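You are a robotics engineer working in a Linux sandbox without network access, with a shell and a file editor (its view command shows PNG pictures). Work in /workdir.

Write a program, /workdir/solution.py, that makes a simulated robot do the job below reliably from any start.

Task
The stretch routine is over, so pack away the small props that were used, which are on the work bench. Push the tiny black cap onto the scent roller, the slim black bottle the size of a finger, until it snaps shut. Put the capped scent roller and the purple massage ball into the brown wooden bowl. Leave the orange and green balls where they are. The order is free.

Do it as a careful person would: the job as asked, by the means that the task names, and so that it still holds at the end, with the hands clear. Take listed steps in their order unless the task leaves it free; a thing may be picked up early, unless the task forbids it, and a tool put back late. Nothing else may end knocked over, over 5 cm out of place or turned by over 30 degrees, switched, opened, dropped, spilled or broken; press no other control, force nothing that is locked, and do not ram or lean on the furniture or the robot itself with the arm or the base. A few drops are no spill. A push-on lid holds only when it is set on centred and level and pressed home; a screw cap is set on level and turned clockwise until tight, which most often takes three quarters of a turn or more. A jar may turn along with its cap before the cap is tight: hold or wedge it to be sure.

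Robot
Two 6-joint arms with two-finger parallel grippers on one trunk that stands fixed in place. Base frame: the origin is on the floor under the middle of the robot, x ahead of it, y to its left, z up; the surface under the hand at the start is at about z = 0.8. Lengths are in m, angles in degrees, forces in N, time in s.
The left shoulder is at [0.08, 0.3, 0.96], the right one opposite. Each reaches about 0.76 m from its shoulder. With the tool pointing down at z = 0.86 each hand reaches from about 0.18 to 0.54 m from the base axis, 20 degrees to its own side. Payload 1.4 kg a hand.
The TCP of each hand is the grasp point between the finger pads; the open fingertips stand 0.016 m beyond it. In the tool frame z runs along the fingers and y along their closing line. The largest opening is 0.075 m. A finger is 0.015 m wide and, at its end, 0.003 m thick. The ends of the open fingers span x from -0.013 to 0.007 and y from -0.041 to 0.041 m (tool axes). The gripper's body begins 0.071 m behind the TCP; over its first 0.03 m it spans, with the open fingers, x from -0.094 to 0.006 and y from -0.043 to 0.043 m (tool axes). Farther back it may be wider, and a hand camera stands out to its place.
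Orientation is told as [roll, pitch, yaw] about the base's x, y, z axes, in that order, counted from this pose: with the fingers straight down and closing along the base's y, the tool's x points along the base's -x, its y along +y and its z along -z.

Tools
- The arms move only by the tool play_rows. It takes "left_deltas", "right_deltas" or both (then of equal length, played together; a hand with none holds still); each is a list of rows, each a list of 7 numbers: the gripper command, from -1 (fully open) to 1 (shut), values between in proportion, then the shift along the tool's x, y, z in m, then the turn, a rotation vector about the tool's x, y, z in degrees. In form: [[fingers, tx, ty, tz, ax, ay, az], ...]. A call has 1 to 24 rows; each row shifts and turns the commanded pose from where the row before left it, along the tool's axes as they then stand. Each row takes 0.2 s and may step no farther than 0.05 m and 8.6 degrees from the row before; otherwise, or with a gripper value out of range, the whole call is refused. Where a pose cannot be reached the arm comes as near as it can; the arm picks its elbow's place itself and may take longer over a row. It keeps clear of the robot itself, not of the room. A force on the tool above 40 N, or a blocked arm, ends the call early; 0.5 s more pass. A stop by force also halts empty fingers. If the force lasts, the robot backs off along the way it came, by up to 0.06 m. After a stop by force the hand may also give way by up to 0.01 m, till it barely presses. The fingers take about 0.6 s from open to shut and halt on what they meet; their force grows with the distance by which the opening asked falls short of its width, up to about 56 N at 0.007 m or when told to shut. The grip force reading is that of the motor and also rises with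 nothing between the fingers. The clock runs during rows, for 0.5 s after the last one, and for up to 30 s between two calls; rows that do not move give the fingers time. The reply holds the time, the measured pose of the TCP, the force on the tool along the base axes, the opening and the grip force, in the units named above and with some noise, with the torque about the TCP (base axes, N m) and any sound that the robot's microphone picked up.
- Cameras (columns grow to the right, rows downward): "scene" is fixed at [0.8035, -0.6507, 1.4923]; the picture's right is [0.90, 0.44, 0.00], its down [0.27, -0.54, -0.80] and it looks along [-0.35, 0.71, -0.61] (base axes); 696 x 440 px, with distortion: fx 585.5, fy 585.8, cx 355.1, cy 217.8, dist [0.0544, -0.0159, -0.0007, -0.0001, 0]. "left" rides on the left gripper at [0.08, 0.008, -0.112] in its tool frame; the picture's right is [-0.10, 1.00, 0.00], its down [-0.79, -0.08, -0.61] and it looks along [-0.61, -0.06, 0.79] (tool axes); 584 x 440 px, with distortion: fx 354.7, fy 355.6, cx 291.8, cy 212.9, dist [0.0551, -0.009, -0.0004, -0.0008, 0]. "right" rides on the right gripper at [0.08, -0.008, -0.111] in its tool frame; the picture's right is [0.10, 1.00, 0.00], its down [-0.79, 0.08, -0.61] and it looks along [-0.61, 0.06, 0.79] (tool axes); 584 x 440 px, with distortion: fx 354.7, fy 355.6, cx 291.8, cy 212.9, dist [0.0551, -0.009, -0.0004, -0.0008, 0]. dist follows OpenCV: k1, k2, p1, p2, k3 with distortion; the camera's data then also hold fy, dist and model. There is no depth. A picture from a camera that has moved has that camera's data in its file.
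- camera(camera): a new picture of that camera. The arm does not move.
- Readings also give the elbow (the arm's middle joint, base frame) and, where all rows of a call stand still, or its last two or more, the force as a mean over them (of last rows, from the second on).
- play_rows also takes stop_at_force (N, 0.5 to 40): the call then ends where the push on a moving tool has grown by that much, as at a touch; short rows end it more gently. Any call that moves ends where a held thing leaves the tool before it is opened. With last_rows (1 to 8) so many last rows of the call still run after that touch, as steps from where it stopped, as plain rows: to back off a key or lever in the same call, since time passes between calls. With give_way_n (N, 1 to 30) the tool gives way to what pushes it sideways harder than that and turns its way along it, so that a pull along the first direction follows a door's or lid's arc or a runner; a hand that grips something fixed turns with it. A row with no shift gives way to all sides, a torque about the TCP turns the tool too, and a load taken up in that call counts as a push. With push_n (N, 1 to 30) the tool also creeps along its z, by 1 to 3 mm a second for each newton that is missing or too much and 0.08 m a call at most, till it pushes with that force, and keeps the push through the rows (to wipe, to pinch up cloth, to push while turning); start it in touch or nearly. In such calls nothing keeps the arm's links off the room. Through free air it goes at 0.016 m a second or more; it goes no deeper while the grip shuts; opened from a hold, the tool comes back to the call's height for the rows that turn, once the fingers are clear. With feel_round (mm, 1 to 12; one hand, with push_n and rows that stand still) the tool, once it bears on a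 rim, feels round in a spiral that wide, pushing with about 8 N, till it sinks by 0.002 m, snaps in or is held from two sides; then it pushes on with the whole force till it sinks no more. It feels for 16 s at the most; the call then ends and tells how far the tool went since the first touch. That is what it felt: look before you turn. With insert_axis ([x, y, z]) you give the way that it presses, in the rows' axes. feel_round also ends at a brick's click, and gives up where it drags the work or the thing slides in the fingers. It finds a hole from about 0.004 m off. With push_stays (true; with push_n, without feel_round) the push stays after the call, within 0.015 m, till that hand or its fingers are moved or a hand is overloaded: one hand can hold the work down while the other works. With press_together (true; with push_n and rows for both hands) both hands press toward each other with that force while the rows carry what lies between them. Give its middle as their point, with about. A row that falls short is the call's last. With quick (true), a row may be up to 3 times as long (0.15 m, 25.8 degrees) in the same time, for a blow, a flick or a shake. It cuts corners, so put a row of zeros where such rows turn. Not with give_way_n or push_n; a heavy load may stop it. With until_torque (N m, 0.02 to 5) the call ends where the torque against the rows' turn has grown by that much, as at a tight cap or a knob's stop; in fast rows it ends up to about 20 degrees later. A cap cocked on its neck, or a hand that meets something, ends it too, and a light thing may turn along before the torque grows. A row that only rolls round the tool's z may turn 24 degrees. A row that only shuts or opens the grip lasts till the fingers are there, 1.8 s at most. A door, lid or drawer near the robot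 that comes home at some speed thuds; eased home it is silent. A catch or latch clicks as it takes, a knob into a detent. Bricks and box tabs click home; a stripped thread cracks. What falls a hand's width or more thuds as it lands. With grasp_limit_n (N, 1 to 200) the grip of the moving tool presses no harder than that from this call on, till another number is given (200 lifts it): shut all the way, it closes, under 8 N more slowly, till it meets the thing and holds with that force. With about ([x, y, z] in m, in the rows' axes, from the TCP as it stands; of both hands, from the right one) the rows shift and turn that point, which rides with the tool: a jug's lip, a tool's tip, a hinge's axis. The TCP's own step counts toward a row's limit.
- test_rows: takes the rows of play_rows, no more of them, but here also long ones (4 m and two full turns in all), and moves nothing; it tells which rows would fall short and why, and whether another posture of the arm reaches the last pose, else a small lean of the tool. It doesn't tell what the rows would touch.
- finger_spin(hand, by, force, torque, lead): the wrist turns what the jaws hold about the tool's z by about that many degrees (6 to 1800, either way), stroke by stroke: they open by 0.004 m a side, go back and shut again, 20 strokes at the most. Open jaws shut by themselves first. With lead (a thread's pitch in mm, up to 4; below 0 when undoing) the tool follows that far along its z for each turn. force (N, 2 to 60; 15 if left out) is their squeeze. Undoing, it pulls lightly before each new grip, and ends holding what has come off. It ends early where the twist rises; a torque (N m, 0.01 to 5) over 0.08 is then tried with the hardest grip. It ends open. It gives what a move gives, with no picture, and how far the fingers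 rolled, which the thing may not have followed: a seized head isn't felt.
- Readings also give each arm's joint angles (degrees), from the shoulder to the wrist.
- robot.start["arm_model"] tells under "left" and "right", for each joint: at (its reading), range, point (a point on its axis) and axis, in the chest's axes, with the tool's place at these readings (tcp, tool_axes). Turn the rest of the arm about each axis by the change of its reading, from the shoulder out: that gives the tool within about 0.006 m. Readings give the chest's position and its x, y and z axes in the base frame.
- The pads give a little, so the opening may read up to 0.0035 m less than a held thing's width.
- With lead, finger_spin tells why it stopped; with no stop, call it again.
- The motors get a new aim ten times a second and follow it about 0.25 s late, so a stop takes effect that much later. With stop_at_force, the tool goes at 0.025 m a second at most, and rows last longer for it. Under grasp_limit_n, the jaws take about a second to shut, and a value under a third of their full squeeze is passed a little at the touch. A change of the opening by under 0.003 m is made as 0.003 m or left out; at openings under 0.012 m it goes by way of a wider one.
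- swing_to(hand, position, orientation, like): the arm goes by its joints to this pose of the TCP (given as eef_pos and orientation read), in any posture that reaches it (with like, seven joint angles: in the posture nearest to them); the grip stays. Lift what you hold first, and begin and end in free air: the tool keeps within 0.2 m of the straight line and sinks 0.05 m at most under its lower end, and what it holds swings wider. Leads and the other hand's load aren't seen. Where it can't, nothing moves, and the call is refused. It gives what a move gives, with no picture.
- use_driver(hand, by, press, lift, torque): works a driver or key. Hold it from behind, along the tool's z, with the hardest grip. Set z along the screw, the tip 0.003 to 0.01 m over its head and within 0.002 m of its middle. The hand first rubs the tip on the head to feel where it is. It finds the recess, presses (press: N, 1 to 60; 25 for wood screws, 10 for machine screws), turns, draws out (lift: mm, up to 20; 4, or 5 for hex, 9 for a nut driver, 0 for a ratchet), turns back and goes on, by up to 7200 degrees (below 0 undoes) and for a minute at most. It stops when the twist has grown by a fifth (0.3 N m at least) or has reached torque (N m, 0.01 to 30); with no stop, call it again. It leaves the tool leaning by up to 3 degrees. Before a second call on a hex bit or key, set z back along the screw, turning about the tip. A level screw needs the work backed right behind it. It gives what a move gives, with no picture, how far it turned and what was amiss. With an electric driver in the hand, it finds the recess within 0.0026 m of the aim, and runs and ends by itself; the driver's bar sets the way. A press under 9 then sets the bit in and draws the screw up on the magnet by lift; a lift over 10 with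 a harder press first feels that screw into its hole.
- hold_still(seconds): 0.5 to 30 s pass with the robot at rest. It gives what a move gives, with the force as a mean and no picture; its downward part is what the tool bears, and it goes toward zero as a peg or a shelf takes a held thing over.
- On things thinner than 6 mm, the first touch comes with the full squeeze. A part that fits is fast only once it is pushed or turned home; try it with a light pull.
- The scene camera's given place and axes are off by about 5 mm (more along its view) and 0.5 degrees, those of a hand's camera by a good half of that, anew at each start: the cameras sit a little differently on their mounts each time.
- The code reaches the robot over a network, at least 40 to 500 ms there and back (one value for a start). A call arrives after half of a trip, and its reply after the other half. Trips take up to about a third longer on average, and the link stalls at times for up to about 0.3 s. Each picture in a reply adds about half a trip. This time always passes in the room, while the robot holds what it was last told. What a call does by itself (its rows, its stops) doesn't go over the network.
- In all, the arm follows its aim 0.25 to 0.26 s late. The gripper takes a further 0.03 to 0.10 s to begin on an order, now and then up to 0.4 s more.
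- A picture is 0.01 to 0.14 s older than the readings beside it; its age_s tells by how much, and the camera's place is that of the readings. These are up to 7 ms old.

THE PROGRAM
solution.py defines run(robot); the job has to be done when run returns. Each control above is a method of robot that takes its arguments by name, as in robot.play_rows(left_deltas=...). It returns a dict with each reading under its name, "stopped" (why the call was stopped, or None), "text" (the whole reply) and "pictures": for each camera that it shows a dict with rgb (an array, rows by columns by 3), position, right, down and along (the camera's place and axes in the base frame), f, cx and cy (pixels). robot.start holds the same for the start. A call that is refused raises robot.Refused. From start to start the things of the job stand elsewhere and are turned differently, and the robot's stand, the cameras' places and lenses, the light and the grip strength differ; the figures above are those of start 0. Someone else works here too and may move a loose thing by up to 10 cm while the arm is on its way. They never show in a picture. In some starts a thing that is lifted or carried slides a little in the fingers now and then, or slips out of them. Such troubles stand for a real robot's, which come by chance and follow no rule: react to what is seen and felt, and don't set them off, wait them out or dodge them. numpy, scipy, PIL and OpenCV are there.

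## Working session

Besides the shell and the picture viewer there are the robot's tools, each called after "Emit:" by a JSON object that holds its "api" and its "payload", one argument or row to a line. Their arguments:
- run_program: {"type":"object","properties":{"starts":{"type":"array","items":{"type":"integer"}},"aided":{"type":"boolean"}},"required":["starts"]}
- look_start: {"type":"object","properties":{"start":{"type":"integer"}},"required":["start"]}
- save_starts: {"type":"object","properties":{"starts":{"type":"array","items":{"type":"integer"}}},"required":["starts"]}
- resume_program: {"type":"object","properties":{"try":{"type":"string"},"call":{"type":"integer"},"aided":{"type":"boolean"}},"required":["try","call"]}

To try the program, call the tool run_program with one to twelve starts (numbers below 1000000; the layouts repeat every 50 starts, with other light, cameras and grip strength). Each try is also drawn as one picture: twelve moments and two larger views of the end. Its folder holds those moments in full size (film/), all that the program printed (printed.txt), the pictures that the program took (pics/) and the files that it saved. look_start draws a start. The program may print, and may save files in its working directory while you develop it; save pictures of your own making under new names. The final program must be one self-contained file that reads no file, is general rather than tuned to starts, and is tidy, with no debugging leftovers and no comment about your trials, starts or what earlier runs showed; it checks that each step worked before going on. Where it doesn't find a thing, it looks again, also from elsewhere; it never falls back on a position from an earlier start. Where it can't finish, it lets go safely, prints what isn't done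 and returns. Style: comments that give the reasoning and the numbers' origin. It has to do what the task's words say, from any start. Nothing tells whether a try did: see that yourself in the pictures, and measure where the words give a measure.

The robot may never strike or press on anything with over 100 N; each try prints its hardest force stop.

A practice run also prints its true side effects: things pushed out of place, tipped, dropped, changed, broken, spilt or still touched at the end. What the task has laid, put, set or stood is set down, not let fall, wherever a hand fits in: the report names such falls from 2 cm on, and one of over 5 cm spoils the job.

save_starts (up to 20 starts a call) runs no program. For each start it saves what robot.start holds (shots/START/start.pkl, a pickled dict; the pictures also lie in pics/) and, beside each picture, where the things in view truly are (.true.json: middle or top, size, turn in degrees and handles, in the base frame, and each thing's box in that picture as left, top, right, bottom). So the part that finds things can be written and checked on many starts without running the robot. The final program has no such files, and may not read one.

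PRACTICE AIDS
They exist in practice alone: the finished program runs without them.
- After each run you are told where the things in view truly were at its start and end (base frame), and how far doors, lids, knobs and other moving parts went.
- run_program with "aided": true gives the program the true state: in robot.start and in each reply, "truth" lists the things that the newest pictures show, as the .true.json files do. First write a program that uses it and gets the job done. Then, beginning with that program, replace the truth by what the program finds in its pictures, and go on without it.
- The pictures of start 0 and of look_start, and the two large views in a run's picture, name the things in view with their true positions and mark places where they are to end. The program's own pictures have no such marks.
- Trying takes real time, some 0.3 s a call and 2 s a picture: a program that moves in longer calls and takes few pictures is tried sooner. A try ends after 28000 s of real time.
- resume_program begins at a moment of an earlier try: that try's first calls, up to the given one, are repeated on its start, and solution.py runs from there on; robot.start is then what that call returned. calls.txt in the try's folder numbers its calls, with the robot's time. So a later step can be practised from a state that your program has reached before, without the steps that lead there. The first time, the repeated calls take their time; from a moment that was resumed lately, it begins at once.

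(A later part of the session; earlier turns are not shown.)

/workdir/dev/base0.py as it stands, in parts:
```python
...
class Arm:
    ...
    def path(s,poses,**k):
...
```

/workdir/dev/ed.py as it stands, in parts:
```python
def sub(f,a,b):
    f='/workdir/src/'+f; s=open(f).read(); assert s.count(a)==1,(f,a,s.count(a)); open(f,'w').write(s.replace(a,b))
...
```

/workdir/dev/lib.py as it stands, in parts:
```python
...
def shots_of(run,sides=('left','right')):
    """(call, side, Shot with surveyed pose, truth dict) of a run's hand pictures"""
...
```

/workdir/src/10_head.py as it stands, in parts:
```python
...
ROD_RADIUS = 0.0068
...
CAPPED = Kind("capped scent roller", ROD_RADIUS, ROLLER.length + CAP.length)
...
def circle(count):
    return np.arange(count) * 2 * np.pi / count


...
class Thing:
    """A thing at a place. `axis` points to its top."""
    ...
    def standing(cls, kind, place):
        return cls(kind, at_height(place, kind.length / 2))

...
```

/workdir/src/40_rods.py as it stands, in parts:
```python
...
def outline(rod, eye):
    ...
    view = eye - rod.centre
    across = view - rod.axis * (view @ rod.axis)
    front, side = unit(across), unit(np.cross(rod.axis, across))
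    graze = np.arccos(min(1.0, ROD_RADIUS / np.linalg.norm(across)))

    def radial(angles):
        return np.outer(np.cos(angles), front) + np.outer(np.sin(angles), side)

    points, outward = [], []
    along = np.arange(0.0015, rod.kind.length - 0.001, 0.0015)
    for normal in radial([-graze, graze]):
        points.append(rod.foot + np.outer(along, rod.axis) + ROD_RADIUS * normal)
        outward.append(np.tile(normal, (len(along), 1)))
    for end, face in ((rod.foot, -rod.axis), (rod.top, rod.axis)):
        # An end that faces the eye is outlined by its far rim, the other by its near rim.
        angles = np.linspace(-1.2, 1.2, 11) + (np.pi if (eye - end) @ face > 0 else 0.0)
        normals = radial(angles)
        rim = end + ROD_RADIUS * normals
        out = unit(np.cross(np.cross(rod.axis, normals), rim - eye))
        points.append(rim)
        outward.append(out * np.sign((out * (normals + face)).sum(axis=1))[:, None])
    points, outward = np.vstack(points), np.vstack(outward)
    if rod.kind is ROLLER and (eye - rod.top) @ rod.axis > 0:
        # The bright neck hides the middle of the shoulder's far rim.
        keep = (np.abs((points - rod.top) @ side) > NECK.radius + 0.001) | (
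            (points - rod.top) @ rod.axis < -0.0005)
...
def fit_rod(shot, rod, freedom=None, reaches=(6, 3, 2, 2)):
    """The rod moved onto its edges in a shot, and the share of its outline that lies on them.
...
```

```bash
cd /workdir; cat src/60_arm.py; cat dev/wrap.py dev/v.sh dev/sumr.py dev/ed.py dev/lib.py dev/x_lay.py
```

```text
# ---------------------------------------------------------------- moving an arm

class Arm:
    """One arm, moved in true coordinates."""

    # Measured on these arms: friction leaves each joint this far short of its command, and
    # farther for each metre of lever with which it lifts the hand. A joint gives this many
    # N m for each radian that the command lies beyond it.
    LAG = np.radians([0.17, 0.55, 0.3, 0.3, 0.2, 0.25])
    LIFTING_LAG = np.radians(0.6)
    STIFFNESS = np.array([80.0, 80.0, 80.0, 10.0, 10.0, 10.0])

    def __init__(self, robot, side):
        self.robot, self.side = robot, side
        self.reply = robot.start
        self.chain = Chain(robot.start["arm_model"][side], robot.start["chest position"])
        self.base = self.chain.foot
        self.survey = Survey(self.chain, robot.start["pictures"][side])
        self.command = self.chain.home_position, self.chain.home_axes
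        self.opening = FULL_GAP
        self.held = None        # in tool axes
        self.seen = None        # what its camera has shown since it last moved
        self._take_in(robot.start["pictures"][side])

    @property
    def gap(self):
        return self.reply[f"{self.side}_finger_gap"]

    @property
    def holds(self):
        return self.held is not None and self.gap > self.held.kind.radius

    @property
    def push(self):
        """The upward force on the tool."""
        return self.reply.get(f"{self.side}_mean force",
                              self.reply[f"{self.side}_contact_force"])[2]

    @property
    def joints(self):
        """The joint readings, refined by the position reading, which is rounded less."""
        q = np.radians(self.reply[f"{self.side}_joint angles"])[Chain.JOINTS]
        position, _, jacobian = self.chain.forward(q)
        shift = jacobian[:3]
        miss = self.reply[f"{self.side}_eef_pos"] - position
        return q + shift.T @ np.linalg.solve(shift @ shift.T + 0.004 * np.eye(3), miss)

    def pose_at(self, q):
        position, axes = self.survey.tool_pose(q)
        return position + self.slack, self.twist @ axes

    @property
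    def pose(self):
        return self.pose_at(self.joints)

    def bulk(self):
        """Points on the hand and on what it holds, in tool axes."""
        return np.vstack([hand_points(self.gap), *([self.held.surface()] if self.held else [])])

    def _take_in(self, picture):
        self.shot = self.survey.add(picture, self.gap)
        # What the picture shows beyond the arm's model is backlash, which stays for a while.
        position, axes = self.survey.tool_in(self.shot)
        modelled, modelled_axes = self.survey.tool_pose(self.joints)
        self.slack, self.twist = position - modelled, axes @ modelled_axes.T
        return self.shot

    def look(self):
        return self._take_in(self.robot.camera(camera=self.side)["pictures"][self.side])

    def viewpoints(self):
        """The latest shots that were taken from different places."""
        shots = []
        for shot in reversed(self.survey.shots):
            if all(np.linalg.norm(shot.origin - other.origin) > 0.03 for other in shots):
                shots.append(shot)
        return shots[:8]

    def heading(self, point):
        return np.arctan2(point[1] - self.base[1], point[0] - self.base[0])

    def joints_for(self, position, axes):
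        return self.survey.joints_for(position - self.slack, self.twist.T @ axes)

    def strain(self, positions, axes):
        """How awkward poses are: 1 for a lean of 35 degrees or the like, endless out of reach."""
        q, reached = self.joints_for(positions, axes)
        lifted, can_lift = self.joints_for(positions + 0.05 * UP - 0.01 * axes[..., 2], axes)
        lean = np.degrees(np.arccos(np.clip(-axes[..., 2, 2], -1, 1)))
        sideways, roll = np.degrees(q[..., 4]) - 90, np.degrees(q[..., 5])
        bend = np.degrees(np.minimum(*self.survey.bends(np.minimum(q, lifted))))
        costs = ((lean / 35) ** 2 + (sideways / 30) ** 2 + (roll / 80) ** 2
                 + (np.maximum(40 - bend, 0) / 10) ** 2)
        return np.where(reached & can_lift, costs, np.inf)

    def play(self, commands, **options):
        """Command these joint angles, a row each."""
        poses = [self.chain.forward(q)[:2] for q in commands]
        grip = float(np.clip(1 - 2 * self.opening / FULL_GAP, -1, 1))
        rows = []
        position, axes = self.command
        for goal, goal_axes in poses:
            parts = 1 + int(max(np.linalg.norm(goal - position) / 0.048,
                                np.linalg.norm(rotvec(axes.T @ goal_axes)) / np.radians(8.4)))
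            for left in range(parts, 0, -1):
                # The robot keeps four decimals of a row; rounding alike keeps us in step.
                row = np.round(np.r_[(goal - position) @ axes,
                                     np.degrees(rotvec(axes.T @ goal_axes))] / left, 4)
                position, axes = position + axes @ row[:3], axes @ turn(np.radians(row[3:]))
                rows.append([grip, *row.tolist()])
        self.command, self.seen = (position, axes), None
        for first in range(0, len(rows), 24):
            self.reply = self.robot.play_rows(**{f"{self.side}_deltas": rows[first:first + 24]},
                                              **options)
            if self.reply["stopped"]:
                reason = self.reply["stopped"]
                self._anchor()
                raise Setback(f"the {self.side} arm stopped: {reason}")

    def _anchor(self):
        """Command the pose that the arm is in, since a stop leaves the command unknown."""
        position, angles, joints = (self.reply[f"{self.side}_{reading}"]
                                    for reading in ("eef_pos", "orientation", "joint angles"))
        self.command = (np.array(position),
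                        Rotation.from_euler("xyz", angles, degrees=True).as_matrix() @ TOOL_DOWN)
        self.reply = self.robot.swing_to(hand=self.side, position=position, orientation=angles,
                                         like=joints)

    def follow(self, goals):
        """Lead the joints through these readings, each command ahead by its lag and sag."""
        weight = BALL_WEIGHT if self.held and self.held.kind is BALL else 0.0
        at = command = self.joints
        # Towards full stretch the elbow's true bend parts from its reading. The arm strays by
        # centimetres if the two part faster than 0.2 radians a second, so it slows down there.
        steps = []
        for a, b in itertools.pairwise([at, *goals]):
            parting = np.subtract(*self.survey.bends(b)) - np.subtract(*self.survey.bends(a))
            steps.extend(np.linspace(a, b, 2 + int(abs(parting) / (0.12 * ROW_TIME)))[1:])
        commands = []
        for q in steps:
            lever, way = self.chain.forward(q)[2][2], np.sign(q - at)
            lag = self.LAG + self.LIFTING_LAG * np.maximum(way * lever, 0.0)
            moving = np.abs(q - at) > 0.3 * self.LAG
            command = np.where(moving, q + way * lag, command)
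            at = np.where(moving, q, at)
            commands.append(np.clip(command + weight * lever / self.STIFFNESS,
                                    self.chain.low, self.chain.high))
        self.play(commands + commands[-1:])

    def move(self, *waypoints, speed=0.05):
        """Go in straight lines through (position, axes) waypoints, at most `speed` m a second.

        The move is eased in and out, as the soft arm would swing past a sudden stop.
        """
        poses = [self.pose, *waypoints]
        legs = [(b[0] - a[0], rotvec(a[1].T @ b[1])) for a, b in itertools.pairwise(poses)]
        ends = np.cumsum([0.0] + [max(np.linalg.norm(shift), 0.25 * np.linalg.norm(swing), 1e-6)
                                  for shift, swing in legs])
        times = np.linspace(0, 1, 5 + int(1.5 * ends[-1] / (ROW_TIME * speed)))[1:]
        goals = []
        for at in np.interp(ends[-1] * times ** 2 * (3 - 2 * times), ends, range(len(ends))):
            k = min(int(at), len(legs) - 1)
            goals.append(self.joints_for(poses[k][0] + (at - k) * legs[k][0],
                                         poses[k][1] @ turn((at - k) * legs[k][1]))[0])
        self.follow(goals)
        trace('   moved', ((self.pose[0] - poses[-1][0]) * 1e3).round(1), 'q', np.degrees(self.joints).round(), 'F', self.push)  # DEV

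    def rise(self, by, speed=0.05):
        """Go straight up, and once more if the arm sticks well short of that."""
        position, axes = self.pose
        self.move((position + by * UP, axes), speed=speed)
        short = position[2] + by - self.pose[0][2]
        if short > 0.005:
            self.move((position + (by + short) * UP, axes), speed=speed)

    def set_gap(self, opening, **options):
        self.opening = opening
        self.play([self.chain.inverse(*self.command)[0]] * 2, **options)


import pickle as _pk, traceback as _tb
np.set_printoptions(precision=2,suppress=True,linewidth=200)
_LOG=[];_F=[None];_ST={}
def trace(*a):
    if _F[0]: print('[%d %.0fs]'%(len(_LOG)-1,_ST.get('clock',0)),*a,file=_F[0]);_F[0].flush()
def true(n):
    l=[t for t in _ST.get('truth') or [] if t['name']==n]
    return l[0] if l else None
def tr(n):
    t=true(n); return (n[-6:],t['centre'],t.get('tilt'),t.get('foot_top_z')) if t else ''
trace2=lambda *a:None
def _tc(kind):
    if kind is BALL:
        l=[t for t in _ST.get('truth') or [] if t['name']=='massage ball' and t['centre'][0]<0.83];t=l[0] if l else None
    else: t=true({CAP:'roller cap',ROLLER:'scent roller',CAPPED:'scent roller',BOWL:'ball bowl'}[kind])
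    return t
def trace_seen(seen):
    trace('  seen',*['%s%s%s e%s;'%(k.name.split()[0],'' if t.stands else ' LYING',(t.centre[:2]*1e3).round(),((t.centre-_tc(k)['centre'])[:2]*1e3).round() if _tc(k) else '') for k,t in seen.items()])
def trace_held(arm):
    t=_tc(arm.held.kind);c=arm.held.carried_to(*arm.pose)
    if t: trace('  HELD true-est',((t['centre']-c.centre)*1e3).round(1),'tilt',t.get('tilt'),round(np.degrees(np.arccos(min(1,abs(c.axis[2]))))),'z',t.get('foot_top_z'),'gap',arm.gap,'tied',arm.survey.is_tied(arm.shot))
class _Proxy:
    def __init__(s,r):
        s.r=r;s.start=r.start;s.Refused=r.Refused;_LOG.append(dict(name='start',k={},r=r.start));_ST.update(truth=r.start.get('truth'))
    def __getattr__(s,n):
        def f(**k):
            r=getattr(s.r,n)(**k);_LOG.append(dict(name=n,k=k,r=r))
            _ST['truth']=r.get('truth');_ST['clock']=r.get('clock',_ST.get('clock',0))
            odd=[l for l in r['text'].split('\n') if not l.startswith(('clock','left_','right_','chest','taken','left joints allow','right joints allow','stops so far'))]
            if odd or r['stopped']: trace('  REPLY',r['stopped'],odd)
            return r
        return f
_P={};_ti=Arm._take_in
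def _ti2(a,p):
    s=_ti(a,p);_P[len(_LOG)-1]=(s.origin,s.axes,*a.survey.tool_in(s),a.gap);return s
Arm._take_in=_ti2
_run=run
def run(robot):
    _LOG.clear();_P.clear();_ST.clear();_F[0]=open('log.txt','w')
    try: _run(_Proxy(robot))
    except Exception:
        trace(_tb.format_exc()); print('CRASH')
    finally: _pk.dump(_LOG,open('log.pkl','wb'));_pk.dump(_P,open('poses.pkl','wb'))
#!/bin/bash
# v.sh run [grep -v pattern]
grep -vE "${2:-track|moved|seen}" /workdir/runs/$1/log.txt | sed -E 's/ +/ /g; s/np.float64//g; s/array//g; s/([0-9]\.[0-9]{4})[0-9]+/\1/g' | cut -c1-${3:-170}
import sys,glob,re,pickle,numpy as np
for d in sorted(glob.glob('/workdir/runs/%s_*'%sys.argv[1])):
    t=open(d+'/log.txt').read();L=pickle.load(open(d+'/log.pkl','rb'));T={};dist=None
    for c in L:
        N={x['name']:x for x in c['r'].get('truth') or []}
        if 'roller cap' in N and 'scent roller' in N: dist=(round(1e3*np.linalg.norm(np.subtract(N['roller cap']['centre'],N['scent roller']['centre'])),1),N['scent roller']['centre'][2])
    ap=' '.join(a[0]+b[:4] for a,b in re.findall(r'approach (\w+) (\w+)',t))
    print(d.split('_')[-1],'snap',t.count('heard: snap'),'press',re.findall(r'press (\d+)',t)[-1:],'cap-roller',*(dist or ()),'reloc',t.count('relocate'),'slid',t.count('SLID'),'setb',t.count('SETBACK'),'heard',set(re.findall(r"heard: ([^']*)",t))-{'snap'},'falls',[round(float(x)*1e3) for x in re.findall(r'lay fall ([\d.e-]+)',t)],'|',ap)
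def sub(f,a,b):
    f='/workdir/src/'+f; s=open(f).read(); assert s.count(a)==1,(f,a,s.count(a)); open(f,'w').write(s.replace(a,b))
def between(f,a,b,new):
    f='/workdir/src/'+f; s=open(f).read(); i=s.index(a); j=s.index(b,i); open(f,'w').write(s[:i]+new+s[j:])
import glob,pickle,json,sys,time
for _f in sorted(glob.glob('/workdir/src/*.py')): exec(compile(open(_f).read(),_f,'exec'))
trace=trace2=trace_seen=trace_held=lambda *a:None
tr=lambda n:""
np.set_printoptions(precision=2,suppress=True,linewidth=160)
from mont import mont
def load(run): return pickle.load(open(glob.glob(f'/workdir/runs/{run}/log.pkl')[0],'rb'))
def start(i): return pickle.load(open(f'/workdir/shots/{i}/start.pkl','rb'))
def truth(i):
    d={}
    for t in json.load(open(f'/workdir/shots/{i}/pics/000_scene.true.json'))['things']: d.setdefault(t['name'],np.array(t['centre']))
    return d
class Replay:
    """feeds a logged run's replies back, whatever is asked"""
    class Refused(Exception): pass
    class End(BaseException): pass
    def __init__(s,run,upto=10**9): s.L=load(run);s.start=s.L[0]['r'];s.k=0;s.upto=upto
    def __getattr__(s,n):
        def f(**k):
            s.k+=1
            if s.k>=len(s.L) or s.k>s.upto or s.L[s.k]['name']!=n: raise Replay.End()
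            return s.L[s.k]['r']
        return f
def job_at(run,upto):
    """a Job that has seen the run's pictures up to this call"""
    r=Replay(run);j=Job(r)
    for c in r.L[1:upto+1]:
        for a in j.arms:
            if a.side+'_deltas' in c['k']: a.reply=c['r']
            if c['k'].get('camera')==a.side: a._take_in(c['r']['pictures'][a.side]);j.notice(a.shot)
    return j
def show_relief(r,out='/tmp/m.png',extra=()):
    im=cv2.applyColorMap(np.clip(r.layers[...,0]/.07*255,0,255).astype(np.uint8),cv2.COLORMAP_JET);im[r.bare&(r.layers[...,0]==0)]=200
    mont([im[::-1,::-1].copy()]+list(extra),out,3,1)
import os
def shots_of(run,sides=('left','right')):
    """(call, side, Shot with surveyed pose, truth dict) of a run's hand pictures"""
    L=load(run);f=f'/workdir/runs/{run}/poses.pkl'
    if not os.path.exists(f):
        r=Replay(run);P={}
        for side in ('left','right'):
            a=Arm(r,side)
            for k,c in enumerate(L):
                if side+'_deltas' in c['k']: a.reply=c['r']
                if c['k'].get('camera')==side:
                    s=a._take_in(c['r']['pictures'][side]);P[k]=(s.origin,s.axes,*a.survey.tool_in(s),a.gap)
        pickle.dump(P,open(f,'wb'))
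    P=pickle.load(open(f,'rb'));first={s:Shot(L[0]['r']['pictures'][s]) for s in sides};T={}
    for k,c in enumerate(L):
        for t in (c['r'].get('truth') or []):
            if t['name']!='massage ball' or t['centre'][0]<.78: T[t['name']]=np.array(t['centre']) if 'centre' in t else None
        side=c['k'].get('camera')
        if side in sides and k in P:
            s=Shot(c['r']['pictures'][side],first[side]);s.origin,s.axes=P[k][:2];draw_own_hand(s,*P[k][2:]);s.tool=P[k][2:]
            yield k,side,s,dict(T)


def run(robot):
    job = Job(robot)
    arm = job.arms[1]
    for kind, spot, hd in ((ROLLER, [0.50, -0.28], 0.0), (CAP, [0.44, -0.19], 0.0)):
        job.locate(arm, kind)
        job.pick(arm, kind, lambda held: 30 * held.axis[2] ** 2)
        relief = job.relief(arm)
        plan = plan_lay(arm, relief, arm.held, [at_height(spot, 0)])
        job.travel(arm, plan.position + 0.004 * UP, plan.axes)
        job.look(arm)
        job.let_go(arm)
    job.view(arm, job.things[CAP].centre)
    c = np.array(true('roller cap')['centre'])
    for h in (0.07, 0.035):
      for hd in (-100, -50, 0, 50, 100):
        job.travel(arm, c + UP * h, attitude(np.radians(hd) + arm.heading(c), 0.0), 0.034)
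        job.look(arm)
        trace('T', true('roller cap'), true('scent roller'))
    job.notice_scene()
```

```bash
cd /workdir; cat src/70_job.py
```

```text
# ---------------------------------------------------------------- the job

class Job:
    """Decides each step from what was last seen, so that any mishap only costs another round."""

    MIDDLE = np.array([0.46, -0.09, BENCH_Z])   # within easy reach of both arms

    def __init__(self, robot):
        self.robot = robot
        self.arms = [Arm(robot, side) for side in ("left", "right")]
        self.parked = set()
        self.rods = [CAP, ROLLER]
        self.things = {}
        self.packed = set()
        self.front = 0.5    # the bench surely reaches this near to the robot
        self.push_limit = 4.0   # the most awkward push that is made without moving the roller
        self.notice_scene(robot.start["pictures"]["scene"])

    # -- seeing

    def in_bowl(self, thing):
        bowl = self.things.get(BOWL)
        return bowl and flat_distance(thing.centre, bowl.centre) < 0.062 + thing.kind.radius

    def notice(self, shot):
        """Note where a shot shows the things that no hand holds, and return those."""
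        held = [arm.held.kind for arm in self.arms if arm.held]
        seen = {BOWL: find_bowl(shot, self.things.get(BOWL)),
                BALL: None if BALL in held else find_ball(shot)}
        seen |= find_rods(shot, [kind for kind in self.rods if kind not in held], self.things)
        # A far and grazing view tells too little of the distance.
        sight = 0.25 + 3 * (shot.origin[2] - BENCH_Z)
        seen = {kind: thing for kind, thing in seen.items()
                if thing and flat_distance(thing.centre, shot.origin) < sight}
        self.things |= seen
        if BOWL in seen:
            self.packed -= {kind for kind, thing in seen.items() if not self.in_bowl(thing)}
        trace_seen(seen)  # DEV
        return seen

    def notice_scene(self, picture=None):
        self.scene = Shot(picture or self.robot.camera(camera="scene")["pictures"]["scene"])
        for arm in self.arms:
            position, axes = arm.pose
            self.scene.hide(position + 1.1 * arm.bulk() @ axes.T)
        return self.notice(self.scene)

    def look(self, arm):
        if arm.seen is None:
            shot = arm.look()
            if arm.held:
                self.check_hold(arm)
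                shot.hide(arm.held.carried_to(*arm.pose).surface())
            arm.seen = self.notice(shot)
            # The rug before the bench has the wood's colour, but under a thing there is bench.
            self.front = min([self.front] + [thing.centre[0] for thing in arm.seen.values()])
        return arm.seen

    def view(self, arm, point, aside=0.0):
        """Look at a point from above and before it, with the hand `aside` to its left."""
        heading, distance = arm.heading(point), flat_distance(point, arm.base)
        # The camera looks 38 degrees ahead of the fingers; leaning them gains reach.
        pitch = np.interp(distance, [0.5, 0.8], np.radians([0, 25]))
        radius = np.interp(distance, [0.3, 0.5, 0.8], [0.22, 0.41, 0.53])
        position = at_height(arm.base + radius * level(heading + aside / distance), 0.14)
        self.travel(arm, position, attitude(heading + aside / distance, pitch),
                    None if arm.held else FULL_GAP)
        return self.look(arm)

    def locate(self, arm, kind):
        """Measure a thing with this arm's camera, searching for it if need be."""
        trace('locate', arm.side, kind.name)  # DEV

        def in_view():
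            # A held thing blocks the middle of the picture.
            for aside in [0.09, -0.09] if arm.held else [0.0, 0.1, -0.1]:
                if kind in self.things and kind in self.view(arm, self.things[kind].centre, aside):
                    return True
                self.notice_scene()
                if kind not in self.things:
                    break
            return False

        if in_view():
            return self.things[kind]
        likely = self.things.pop(kind).centre if kind in self.things else self.MIDDLE
        unseen = grid(np.arange(0.3, 0.85, 0.02), np.arange(-0.4, 0.4, 0.02), 0.0).reshape(-1, 3)
        unseen = unseen[flat_distance(unseen, arm.base) < 0.78]
        for _ in range(20):
            if not len(unseen):
                break
            spot = unseen[flat_distance(unseen, likely).argmin()]
            if kind in self.view(arm, spot) and in_view():
                return self.things[kind]
            bare = sample(arm.shot.bench, arm.shot.project(unseen[:, None] + 0.015 * level(circle(4))))
            near = np.linalg.norm(unseen - arm.shot.origin, axis=1) < 0.42
            unseen = unseen[~(bare.all(axis=1) & near) & (flat_distance(unseen, spot) > 0.045)]
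        self.things.pop(kind, None)
        raise Setback(f"the {kind.name} is nowhere to be seen")

    def check_hold(self, arm):
        """Follow a held thing as it slides or swivels between the fingers."""
        kind = arm.held.kind
        if not arm.holds:
            raise Setback(f"the {kind.name} slipped out")
        position, axes = arm.pose
        before = after = arm.held.carried_to(position, axes)
        if kind is BALL:
            # Its distance from the camera is vague, so only a shift across the view counts.
            ball = find_ball(arm.shot, (position, axes)) or before
            view = unit(ball.centre - arm.shot.origin)
            if np.linalg.norm(np.cross(ball.centre - before.centre, view)) > 0.004:
                after = ball
        else:
            freedom = np.zeros((3, 6))
            freedom[:2, :3] = 0.005 * before.axis, 0.001 * np.cross(before.axis, axes[:, 1])
            freedom[2, 3:] = 0.05 * axes[:, 1]
            rod, on_edges = fit_rod(arm.shot, before, freedom, (24, 16, 10, 6, 3, 2, 2))
            if on_edges > max(0.85, fit_rod(arm.shot, before, 0.1 * freedom)[1] + 0.12):
                after = rod
        if after is not before: trace('  SLID', (after.seen_from(position, axes).centre - arm.held.centre) * 1e3)  # DEV
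        arm.held = after.seen_from(position, axes)
        trace_held(arm)  # DEV
        if kind is CAP and np.linalg.norm(after.centre - before.centre) > 0.003:
            raise Setback("the cap slid in the fingers")

    # -- moving

    def relief(self, arm, *without):
        held = [other.held.kind for other in self.arms if other.held]
        return Relief([thing for kind, thing in self.things.items()
                       if kind not in (*without, *held)], arm.viewpoints())

    def other(self, arm):
        return self.arms[arm is self.arms[0]]

    def nearest_arm(self, *kinds):
        places = [self.things[kind].centre for kind in kinds if kind in self.things]
        return min(self.arms, key=lambda arm: flat_distance(places or self.MIDDLE, arm.base).max())

    def park(self, arm):
        if arm not in self.parked:
            outward = 0.5 * np.sign(arm.base[1])
            self._go(arm, at_height(arm.base + 0.28 * level(outward), 0.15),
                     attitude(outward, 0.0), FULL_GAP)
            self.parked.add(arm)

    def travel(self, arm, position, axes, opening=None):
        self.park(self.other(arm))
        self.parked.discard(arm)
        self._go(arm, position, axes, opening)

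    def _go(self, arm, position, axes, opening):
        """Rise, swing over by the joints and come straight down on a pose.

        An empty hand stays above all props; a load is carried no higher than it must be.
        """
        start, start_axes = arm.pose
        first, last = arm.joints, arm.joints_for(position, axes)[0]
        steps = 2 + int(max(flat_distance(start, position) / 0.02,
                            np.abs(last - first).max() / 0.1))
        positions, attitudes = (np.array(column) for column in zip(
            *[arm.pose_at(q) for q in np.linspace(first, last, steps)]))
        points = arm.bulk()
        needed = positions[:, 2] + 0.022 + self.relief(arm).intrusion(positions, attitudes,
                                                                      points)[:, -1]
        if not arm.held and flat_distance(start, position) > 0.03:
            needed = np.maximum(needed, BENCH_Z + 0.085 - (attitudes[:, 2] @ points.T).min(axis=1))
        # Start to climb early, as the arm cuts corners.
        apart = flat_distance(positions[:, None], positions)
        positions[:, 2] = np.maximum(positions[:, 2],
                                     (needed - np.maximum(apart - 0.02, 0.0)).max(axis=1))
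        if positions[0, 2] > start[2] + 0.003:
            arm.rise(positions[0, 2] - start[2], speed=0.07)
        if opening is not None:
            arm.opening = opening
        arm.move(*zip(positions[1:], attitudes[1:]), speed=0.16 if arm.held else 0.22)
        if np.linalg.norm(positions[-1] - position) > 0.003:
            arm.move((position, axes), speed=0.07)

    def approach(self, arm, kind, planner, heights):
        """Come down to the pose that `planner` finds at a thing, by way of these heights over it.

        The thing is measured anew before each step down. If it has been moved, all starts
        over. Returns the plan as last corrected, or None if the planner has none.
        """
        seen = self.look(arm)
        for attempt in range(5):
            thing = seen.get(kind) or self.locate(arm, kind)
            plan = planner(thing)
            trace('approach', arm.side, kind.name, plan and (plan.position * 1e3, plan.cost))  # DEV
            if not plan:
                return None
            self.travel(arm, plan.position + UP * heights[0], plan.axes,
                        None if arm.held else open_gap(plan.width))
            for height in heights[1:]:
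                seen = self.look(arm)
                # From over the bowl the load may hide it, so two looks from aside must do.
                now = seen.get(kind, thing if kind is BOWL and attempt else None)
                if (not now or flat_distance(now.centre, thing.centre) > 0.008
                        or now.axis @ thing.axis < 0.95):
                    break
                position = plan.position + now.centre - thing.centre
                arm.move((position + UP * height, plan.axes), speed=0.04)
            else:
                return plan._replace(position=position)
        raise Setback(f"the {kind.name} was not where it had seemed to be")

    # -- handling

    def pick(self, arm, kind, onward=lambda held: 0.0):
        """Take hold of a thing. False if this arm has no grasp that suits `onward`."""
        def planner(thing):
            return plan_grasp(arm, self.relief(arm, kind), thing, onward)

        grasp = self.approach(arm, kind, planner, (0.07 if kind is BALL else 0.04, 0.006, 0.0))
        if not grasp:
            return False
        # The cap must not slip under the push; the others only have their weight to bear.
        arm.set_gap(grasp.width + 0.005)
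        arm.set_gap(0.0, grasp_limit_n=45 if kind is CAP else 30)
        trace('closed', arm.gap)  # DEV
        if not 1.5 * kind.radius < arm.gap < 2 * kind.radius + 0.003:
            raise Setback(f"the fingers missed the {kind.name}")
        thing = self.things[kind].squared(grasp.axes[:, 1])
        shot = arm.look()
        if kind is not BALL:
            thing = fit_rod(shot, thing)[0]
        arm.held = thing.seen_from(*arm.pose)
        trace('held', arm.held.centre * 1e3, arm.held.axis)  # DEV
        trace_held(arm)  # DEV
        return True

    def let_go(self, arm):
        """Open the fingers a little and lift them straight off."""
        if arm.held:
            self.things[arm.held.kind] = arm.held.carried_to(*arm.pose).settled()
            trace_held(arm)  # DEV
        arm.held = None
        arm.set_gap(release_gap(max(arm.gap, 2 * ROD_RADIUS)))
        position, axes = arm.pose
        lowest = position[2] + (hand_points(arm.gap) @ axes[2]).min()
        arm.rise(max(BENCH_Z + 0.085 - lowest, 0.0))

    def free_spots(self, arm, kind):
        """Bare spots of bench, the best first: near the middle, roomy and in easy reach."""
        relief = self.relief(arm, kind)
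        bare = relief.bare | (sample(self.scene.bench, self.scene.project(Relief.CELLS)) > 0)
        bare = cv2.morphologyEx(bare.astype(np.uint8), cv2.MORPH_CLOSE, np.ones((15, 15)))
        room = cv2.distanceTransform(bare * (relief.layers[..., 0] == 0), cv2.DIST_L2, 3)
        spots, room = Relief.CELLS[::10, ::10], room[::10, ::10] * Relief.CELL
        good = (room > 0.045) & (spots[..., 0] > self.front)
        costs = (flat_distance(spots, self.MIDDLE) + 2 * np.maximum(0.1 - room, 0.0)
                 + 5 * np.maximum(flat_distance(spots, arm.base) - 0.46, 0.0))
        if not good.any():
            raise Setback("there is no bare spot on the bench")
        return spots[good][np.argsort(costs[good])]

    def set_down(self, arm, spot):
        """Put the held thing on a spot of the bench, upright if it is a rod that can be stood.

        A rod that cannot is laid with its top to the robot, as it can be raised from there.
        """
        relief = self.relief(arm)
        standing = arm.held.kind is not BALL and plan_stand(arm, relief, arm.held, [spot])
        plan = standing or plan_lay(arm, relief, arm.held, [spot], -level(arm.heading(spot)))
        if not plan:
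            raise Setback(f"there is no room to set the {arm.held.kind.name} down")
        self.travel(arm, plan.position + 0.016 * UP, plan.axes)
        for height in (0.004, -0.001):
            self.look(arm)
            axes = upright(arm.held, plan.axes) if standing else plan.axes
            lowest = (arm.held.surface() @ axes[2]).min()
            arm.move((at_height(arm.pose[0], height - lowest), axes), speed=0.03)
        self.look(arm)  # DEV
        self.let_go(arm)

    def relocate(self, arm, kind, spot):
        """Take a thing to a spot, by a grasp that lets a rod be stood there if there is one."""
        trace('relocate', kind.name, spot)  # DEV
        thing = self.locate(arm, kind)
        if kind is not CAPPED and not thing.stands:
            # Which end is the top only shows from some sides.
            for aside in (0.13, -0.13):
                self.view(arm, thing.centre, aside)
        relief = self.relief(arm, kind)

        def onward(held):
            if kind is BALL:
                return 0.0
            standing = plan_stand(arm, relief, held, [spot])
            # Failing that, it can only be laid flat if it is held across the fingers.
            return min(cost_of(standing), 25 + 20 * held.axis[2] ** 2)

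        if not self.pick(arm, kind, onward):
            raise Setback(f"the {kind.name} is out of reach")
        self.set_down(arm, spot)

    def free_hands(self):
        for arm in self.arms:
            if arm.holds:
                self.set_down(arm, self.free_spots(arm, arm.held.kind)[0])
            elif arm.opening == 0:
                self.let_go(arm)

    def packing_costs(self, arm):
        """A function that tells what it costs this arm to lay a thing so held into the bowl."""
        bowl, known = self.things.get(BOWL), {}

        def cost(held):
            if held.kind is BALL or not bowl:
                return 0.0
            hold = tuple(np.round(np.r_[held.axis * 20, held.centre * 400]))
            if hold not in known:
                known[hold] = cost_of(plan_pack(arm, Relief([bowl], []), held, bowl))
            return known[hold]

        return cost

    def handover_spot(self, arm, kind):
        """A spot from which the other arm can take a thing to the bowl."""
        taker, relief = self.other(arm), self.relief(arm, kind)
        spots, onward = self.free_spots(arm, kind)[:60:2], self.packing_costs(taker)
        costs = [cost_of(plan_grasp(taker, relief, Thing.standing(kind, spot), onward))
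                 + 0.1 * rank + (cost_of(plan_stand(arm, relief, arm.held, [spot]))
                                 if arm.held else 0.0)
                 for rank, spot in enumerate(spots)]
        trace('handover', np.array(costs), spots[np.argmin(costs)])  # DEV
        return spots[np.argmin(costs)]

    # -- capping

    def cap_roller(self):
        """Cap the roller, or else take one step that makes that possible."""
        arm = self.nearest_arm(CAP, ROLLER)
        roller, cap = self.locate(arm, ROLLER), self.locate(arm, CAP)
        relief = self.relief(arm, CAP, ROLLER)

        def push_cost(held, place=roller.centre):
            # The soft wrist pushes straight only while the cap is right under it, which is
            # at a lean of 10 degrees. At much more it would flick the roller away.
            lean = np.degrees(np.arctan2(-held.axis[0], -held.axis[2]))
            if abs(lean - 10) > 11:
                return np.inf
            # A centimetre of reach is kept in hand for what the next pictures may correct.
            top = at_height(place + 0.01 * level(arm.heading(place)), ROLLER.length)
            return ((lean - 10) / 10) ** 2 + cost_of(plan_stand(arm, relief, held, [top]))

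        in_hand = Thing(CAP, [0.0, 0.0, 0.012], UP @ attitude(0.0, np.radians(15)))
        if not roller.stands or push_cost(in_hand) > self.push_limit:
            spots = self.free_spots(arm, ROLLER)[:60]
            costs = np.array([push_cost(in_hand, spot) for spot in spots])
            best = np.argmin(costs + 0.05 * np.arange(len(spots)))
            # Where no spot is handy, the best one has to do.
            self.push_limit = max(self.push_limit, 1.5 * costs[best])
            self.relocate(arm, ROLLER, spots[best])
        elif not (cap.erect and self.pick(arm, CAP, push_cost)):
            self.relocate(arm, CAP, self.free_spots(arm, CAP)[0])
        elif any(self.seat_cap(arm) and self.press_cap(arm) for _ in range(5)):
            self.set_down(arm, self.handover_spot(arm, CAPPED))
        else:
            raise Setback("the cap would not go on")

    def seat_cap(self, arm):
        """Lower the held cap over the roller's neck. False if it came to rest on top of it."""
        def planner(roller):
            return roller.stands and plan_stand(arm, self.relief(arm, ROLLER), arm.held,
                                                [roller.top])

        def off():
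            roller = self.look(arm).get(ROLLER)
            miss = roller and arm.held.carried_to(*arm.pose).foot - roller.top
            trace('  off', roller and miss * 1e3)  # DEV
            return miss

        def aim(height, speed):
            axes = upright(arm.held, plan.axes)
            arm.move((self.things[ROLLER].top + UP * height - axes @ arm.held.foot, axes),
                     speed=speed)

        hover = NECK.length + 0.004
        plan = self.approach(arm, ROLLER, planner, (0.025, hover))
        if not plan:
            raise Setback("the roller cannot be capped where it is")
        for _ in range(5):
            miss = off()
            if miss is None or np.linalg.norm(miss[:2]) > 0.008:
                return False
            if np.linalg.norm(miss[:2]) < 0.0008:
                break
            aim(hover, 0.02)
        for height in (0.004, 0.0):
            aim(height, 0.01)
            miss = off()
            if miss is None or np.linalg.norm(miss[:2]) > 0.008:
                break
            if miss[2] < 0.0035:
                return True
        arm.rise(0.012)
        return False

    def press_cap(self, arm):
        """Push the seated cap home; True if the roller then hangs from it."""
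        rest = arm.joints
        seat, axes, jacobian = arm.chain.forward(rest)
        sink = (jacobian[:3] + np.cross(jacobian[3:].T, axes @ arm.held.foot).T)[2]
        for force in range(4, 37, 4):
            arm.play([rest - force * sink / arm.STIFFNESS] * 3)
            trace('  press', force, arm.push, (arm.chain.forward(arm.joints)[0] - arm.chain.forward(rest)[0]) * 1e3, tr('roller cap')[2:], tr('scent roller')[2:3])  # DEV
            # A hand that wanders is tipping the roller, which would shoot out under more force.
            if ("snap" in str(arm.reply.get("heard"))
                    or flat_distance(arm.chain.forward(arm.joints)[0], seat) > 0.0045):
                break
        arm.play([rest - part * force * sink / arm.STIFFNESS for part in (0.75, 0.5, 0.25, 0, 0)])
        self.look(arm)  # DEV
        arm.rise(0.014, speed=0.03)
        shot = arm.look()
        cap = arm.held.carried_to(*arm.pose)
        capped = Thing(CAPPED, cap.centre - cap.axis * ROLLER.length / 2, cap.axis)
        capped, hanging = fit_rod(shot, capped, np.diag([0.002] * 3 + [0.03] * 3))
        _, standing = fit_rod(shot, self.things[ROLLER])
        trace('  lifted', hanging, standing, tr('roller cap'), tr('scent roller'))  # DEV
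        if hanging < 0.4 or standing > hanging:
            return False
        arm.held = capped.seen_from(*arm.pose)
        self.rods = [CAPPED]
        self.things = {kind: self.things[kind] for kind in (BALL, BOWL) if kind in self.things}
        self.things[CAPPED] = capped
        return True

    # -- packing

    def pack(self, kind):
        """Put a thing into the bowl, or else bring it to where the bowl's arm can take it."""
        arm = self.nearest_arm(BOWL)
        self.locate(arm, BOWL)

        def planner(bowl):
            return plan_pack(arm, self.relief(arm), arm.held, bowl)

        if not self.in_bowl(self.locate(arm, kind)):
            if not self.pick(arm, kind, self.packing_costs(arm)):
                helper = self.other(arm)
                self.relocate(helper, kind, self.handover_spot(helper, kind))
                return
            if not self.approach(arm, BOWL, planner, (0.07, 0.0)):
                raise Setback("the bowl is out of reach")
            self.look(arm)
            self.let_go(arm)
            # Were the thing outside the bowl, this would show it; inside, the wall may hide it.
            self.locate(arm, BOWL)
        if self.in_bowl(self.things[kind]):
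            self.packed.add(kind)

    def left_to_do(self):
        return [kind for kind in (self.rods[0], BALL) if kind not in self.packed]

    def work_on(self, kind):
        self.free_hands()
        if kind is CAP:
            self.cap_roller()
        else:
            self.pack(kind)

    def withdraw(self):
        self.free_hands()
        for arm in self.arms:
            self.park(arm)


def run(robot):
    job = Job(robot)

    def attempt(step, *arguments):
        try:
            step(*arguments)
            return True
        except (Setback, robot.Refused) as trouble:
            trace('SETBACK', trouble)  # DEV
            print(f"Setback: {trouble}.")
            return False

    setbacks = Counter()
    for _ in range(30):
        to_do = [kind for kind in job.left_to_do() if setbacks[kind] < 6]
        trace('ROUND', [kind.name for kind in to_do])  # DEV
        if not to_do:
            break
        # The ball goes in last, where it is out of the hand's way, unless the rest is stuck.
        kind = min(to_do, key=lambda kind: setbacks[kind] // 3)
        setbacks[kind] += not attempt(job.work_on, kind)
    if not any(attempt(job.withdraw) for _ in range(3)):
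        for arm in job.arms:
            attempt(job.let_go, arm)
    for kind in job.left_to_do():
        print("Not done: the scent roller is neither capped nor in the bowl." if kind is CAP
              else f"Not done: the {kind.name} is not in the bowl.")
```

```bash
cd /workdir/dev; cat t30.py; cat t4.py; cat names.py; cat mont.py
```

```text
from lib import *
ims=[];labs=[]
for k,side,s,T in shots_of('023_start10',('left',)):
    if k in (85,91,93,103,111,120):
        rod,on=fit_rod(s,Thing.standing(CAPPED,[.472,-.096]),reaches=(10,6,3,2,2))
        pts,out=outline(rod,s.origin);n,m,f=s.edges(pts,out,2);sh=s.shows(pts)
        c=s.project(rod.centre).astype(int);im=cv2.resize(s.rgb[...,::-1],None,fx=2,fy=2)
        for p,g,h in zip(s.project(pts),f,sh): cv2.circle(im,tuple((2*p+.5).round().astype(int)),1,(0,255,0) if g and h else (0,0,255) if h else (255,0,0),-1)
        ims.append(cv2.getRectSubPix(im,(400,440),tuple(map(float,2*c))));labs.append('%d %.2f'%(k,on))
mont(ims,'/tmp/m.png',3,1,labs)
import sys;sys.path.insert(0,'dev')
from lib import *
N={CAP:'roller cap',ROLLER:'scent roller',BALL:'massage ball',BOWL:'ball bowl'}
E={k:[] for k in N}
for i in range(40):
    class R: start=start(i)
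    j=Job(R);T=truth(i)
    for k in N:
        E[k].append('?' if N[k] not in T else '%.0f'%(flat_distance(j.things[k].centre,T[N[k]])*1e3) if k in j.things else '-')
for k in N: print(k.name,*E[k])
import symtable,builtins,ast
src=open('/workdir/solution.py').read();top=symtable.symtable(src,'s','exec')
G={s.get_name() for s in top.get_symbols() if s.is_assigned() or s.is_imported() or s.is_namespace()}|set(dir(builtins))
def walk(t):
    for s in t.get_symbols():
        if s.is_global() and s.is_referenced() and s.get_name() not in G|{'self'}: print('UNDEFINED',s.get_name(),'in',t.get_name())
    for c in t.get_children(): walk(c)
walk(top)
import cv2, numpy as np, sys
def mont(files,out,cols=3,scale=1.0,labels=None):
    ims=[]
    for k,f in enumerate(files):
        im=cv2.imread(f) if isinstance(f,str) else f.copy()
        if scale!=1: im=cv2.resize(im,None,fx=scale,fy=scale,interpolation=cv2.INTER_AREA if scale<1 else cv2.INTER_CUBIC)
        lab=labels[k] if labels else (f if isinstance(f,str) else '')
        cv2.putText(im,str(lab),(3,14),0,0.45,(0,0,0),3);cv2.putText(im,str(lab),(3,14),0,0.45,(0,255,255),1)
        ims.append(im)
    h=max(i.shape[0] for i in ims);w=max(i.shape[1] for i in ims)
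    rows=(len(ims)+cols-1)//cols
    M=np.zeros((rows*h,cols*w,3),np.uint8)
    for k,im in enumerate(ims):
        M[k//cols*h:k//cols*h+im.shape[0],k%cols*w:k%cols*w+im.shape[1]]=im
    cv2.imwrite(out,M)
if __name__=='__main__':
    mont(sys.argv[4:],sys.argv[1],int(sys.argv[2]),float(sys.argv[3]))
```

```bash
cd /workdir/dev; cat > /tmp/e.py <<'E'
import sys;sys.path.insert(0,'/workdir/dev')
from ed import *
sub('40_rods.py','''    points, outward = [], []
    along = np.arange(0.0015, rod.kind.length - 0.001, 0.0015)
''','''    points, outward = [], []
    # Seen from within 30 degrees of the axis the sides shrink, and get fewer points.
    slant = np.linalg.norm(across) * np.sin(graze) / np.linalg.norm(view)
    spacing = 0.0015 / np.clip(2 * slant, 0.01, 1.0)
    along = np.arange(spacing, rod.kind.length - 0.001, spacing)
''')
sub('40_rods.py','''    for end, face in ((rod.foot, -rod.axis), (rod.top, rod.axis)):
        # An end that faces the eye is outlined by its far rim, the other by its near rim.
        angles = np.linspace(-1.2, 1.2, 11) + (np.pi if (eye - end) @ face > 0 else 0.0)
        normals = radial(angles)
''','''    angles = circle(26) - np.pi
    for end, face in ((rod.foot, -rod.axis), (rod.top, rod.axis)):
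        # An end that faces the eye is outlined by its far rim, the other by its near rim.
        normals = radial(angles[(np.abs(angles) - graze) * np.sign((eye - end) @ face) > 0.2])
''')
E
python3 /tmp/e.py; python3 t30.py; python3 t4.py
```

```text
cap 7 - 450 14 13 9 9 2 5 10 3 3 11 - 8 6 7 5 6 6 - 7 4 11 6 6 4 1 11 11 6 - - 8 19 6 8 14 7 5
scent roller 6 8 12 14 14 7 9 1 3 9 4 3 13 9 8 6 7 4 8 6 17 5 4 10 6 5 5 3 11 11 7 3 5 6 18 7 6 13 7 5
purple ball 15 5 16 17 13 6 2 4 11 7 9 6 15 16 2 4 6 4 10 10 18 9 7 10 9 14 7 2 6 10 3 3 8 9 23 5 13 20 11 3
bowl 8 11 20 10 2 10 14 5 3 9 3 4 8 9 11 7 13 10 17 3 16 7 4 5 4 4 3 6 8 9 6 3 5 8 21 11 5 12 4 9
```

View /tmp/m.png

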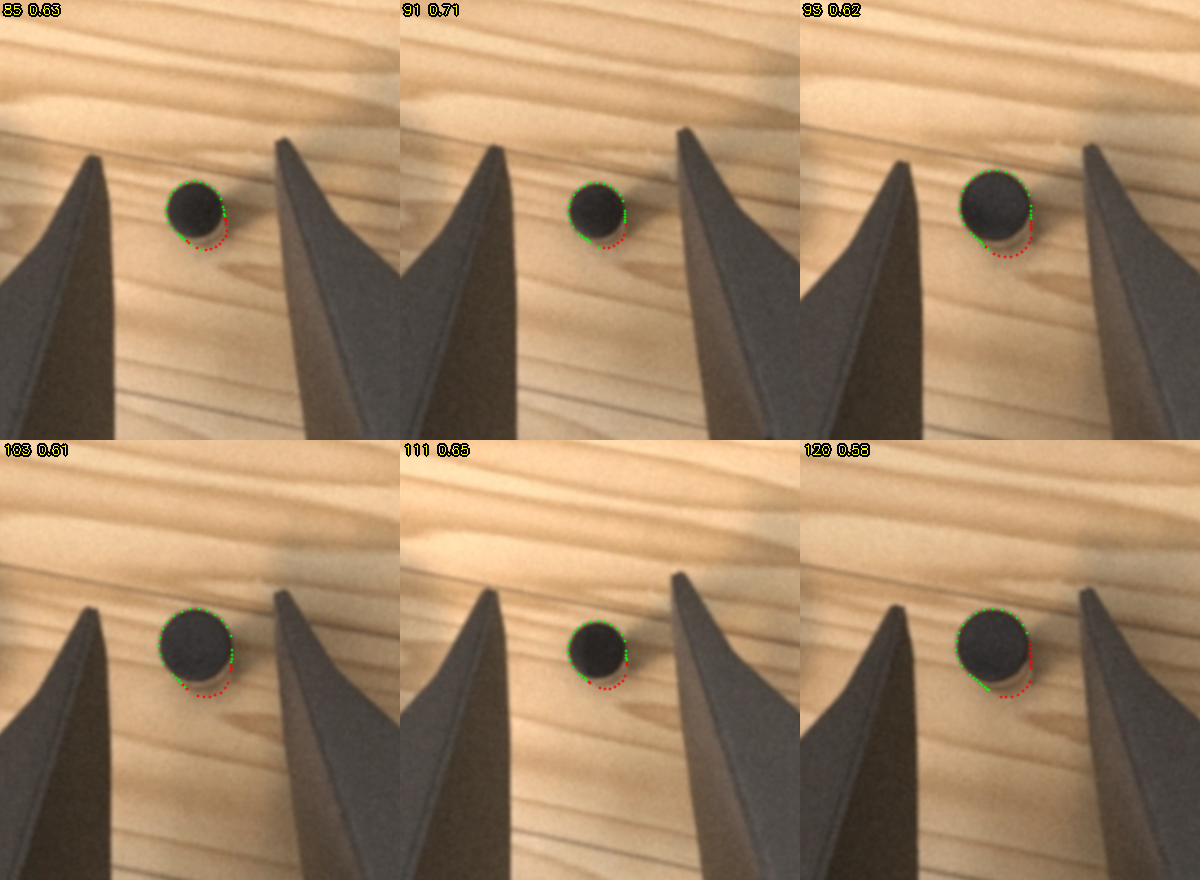

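```bash
cd /workdir/dev; cat > /tmp/e.py <<'E'
import sys;sys.path.insert(0,'/workdir/dev')
from ed import *
sub('40_rods.py','''    points, outward = [], []
    # Seen from within 30 degrees of the axis the sides shrink, and get fewer points.
    slant = np.linalg.norm(across) * np.sin(graze) / np.linalg.norm(view)
    spacing = 0.0015 / np.clip(2 * slant, 0.01, 1.0)
    along = np.arange(spacing, rod.kind.length - 0.001, spacing)
''','''    # Seen within 10 degrees of end-on, the glossy side mirrors the wood and only the end is dark.
    end_on = np.linalg.norm(across) - ROD_RADIUS < 0.17 * np.linalg.norm(view)
    points, outward = [], []
    along = [] if end_on else np.arange(0.0015, rod.kind.length - 0.001, 0.0015)
''')
sub('40_rods.py','''        normals = radial(angles[(np.abs(angles) - graze) * np.sign((eye - end) @ face) > 0.2])
''','''        far = np.full(len(angles), np.pi) if end_on else np.abs(angles) - graze
        normals = radial(angles[far * np.sign((eye - end) @ face) > 0.2])
''')
E
python3 /tmp/e.py; cat > t31.py <<'E'
from lib import *
for k,side,s,T in shots_of('023_start10',('left',)):
    if 78<k<135:
        rod,on=fit_rod(s,Thing.standing(CAPPED,[.472,-.096]),reaches=(10,6,3,2,2))
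        v=s.origin-rod.centre
        print(k,'%.2f slant %.2f'%(on,(np.linalg.norm(v[:2])-ROD_RADIUS)/np.linalg.norm(v)),(rod.centre[:2]*1e3).round(1),end='; ')
E
python3 t31.py
```

```text
79 0.00 slant 0.86 [472. -96.]; 81 1.00 slant 0.70 [471.9 -96.2]; 85 1.00 slant 0.06 [471.2 -95.6]; 87 1.00 slant 0.70 [471.7 -95.3]; 91 1.00 slant 0.05 [471.5 -95.3]; 93 1.00 slant 0.06 [471.3 -95.7]; 97 1.00 slant 0.70 [471.7 -95.6]; 101 1.00 slant 0.04 [471.5 -95.6]; 103 1.00 slant 0.06 [471.4 -95.9]; 107 1.00 slant 0.70 [471.6 -95.9]; 111 1.00 slant 0.05 [471.4 -95.7]; 114 1.00 slant 0.70 [471.8 -95.8]; 118 1.00 slant 0.04 [471.5 -95.8]; 120 0.96 slant 0.06 [471.5 -96.1]; 124 0.00 slant 0.86 [472. -96.]; 126 1.00 slant 0.70 [471.9 -96.1]; 129 1.00 slant 0.06 [471.6 -95.8]; 132 1.00 slant 0.70 [471.9 -95.8]; 
```

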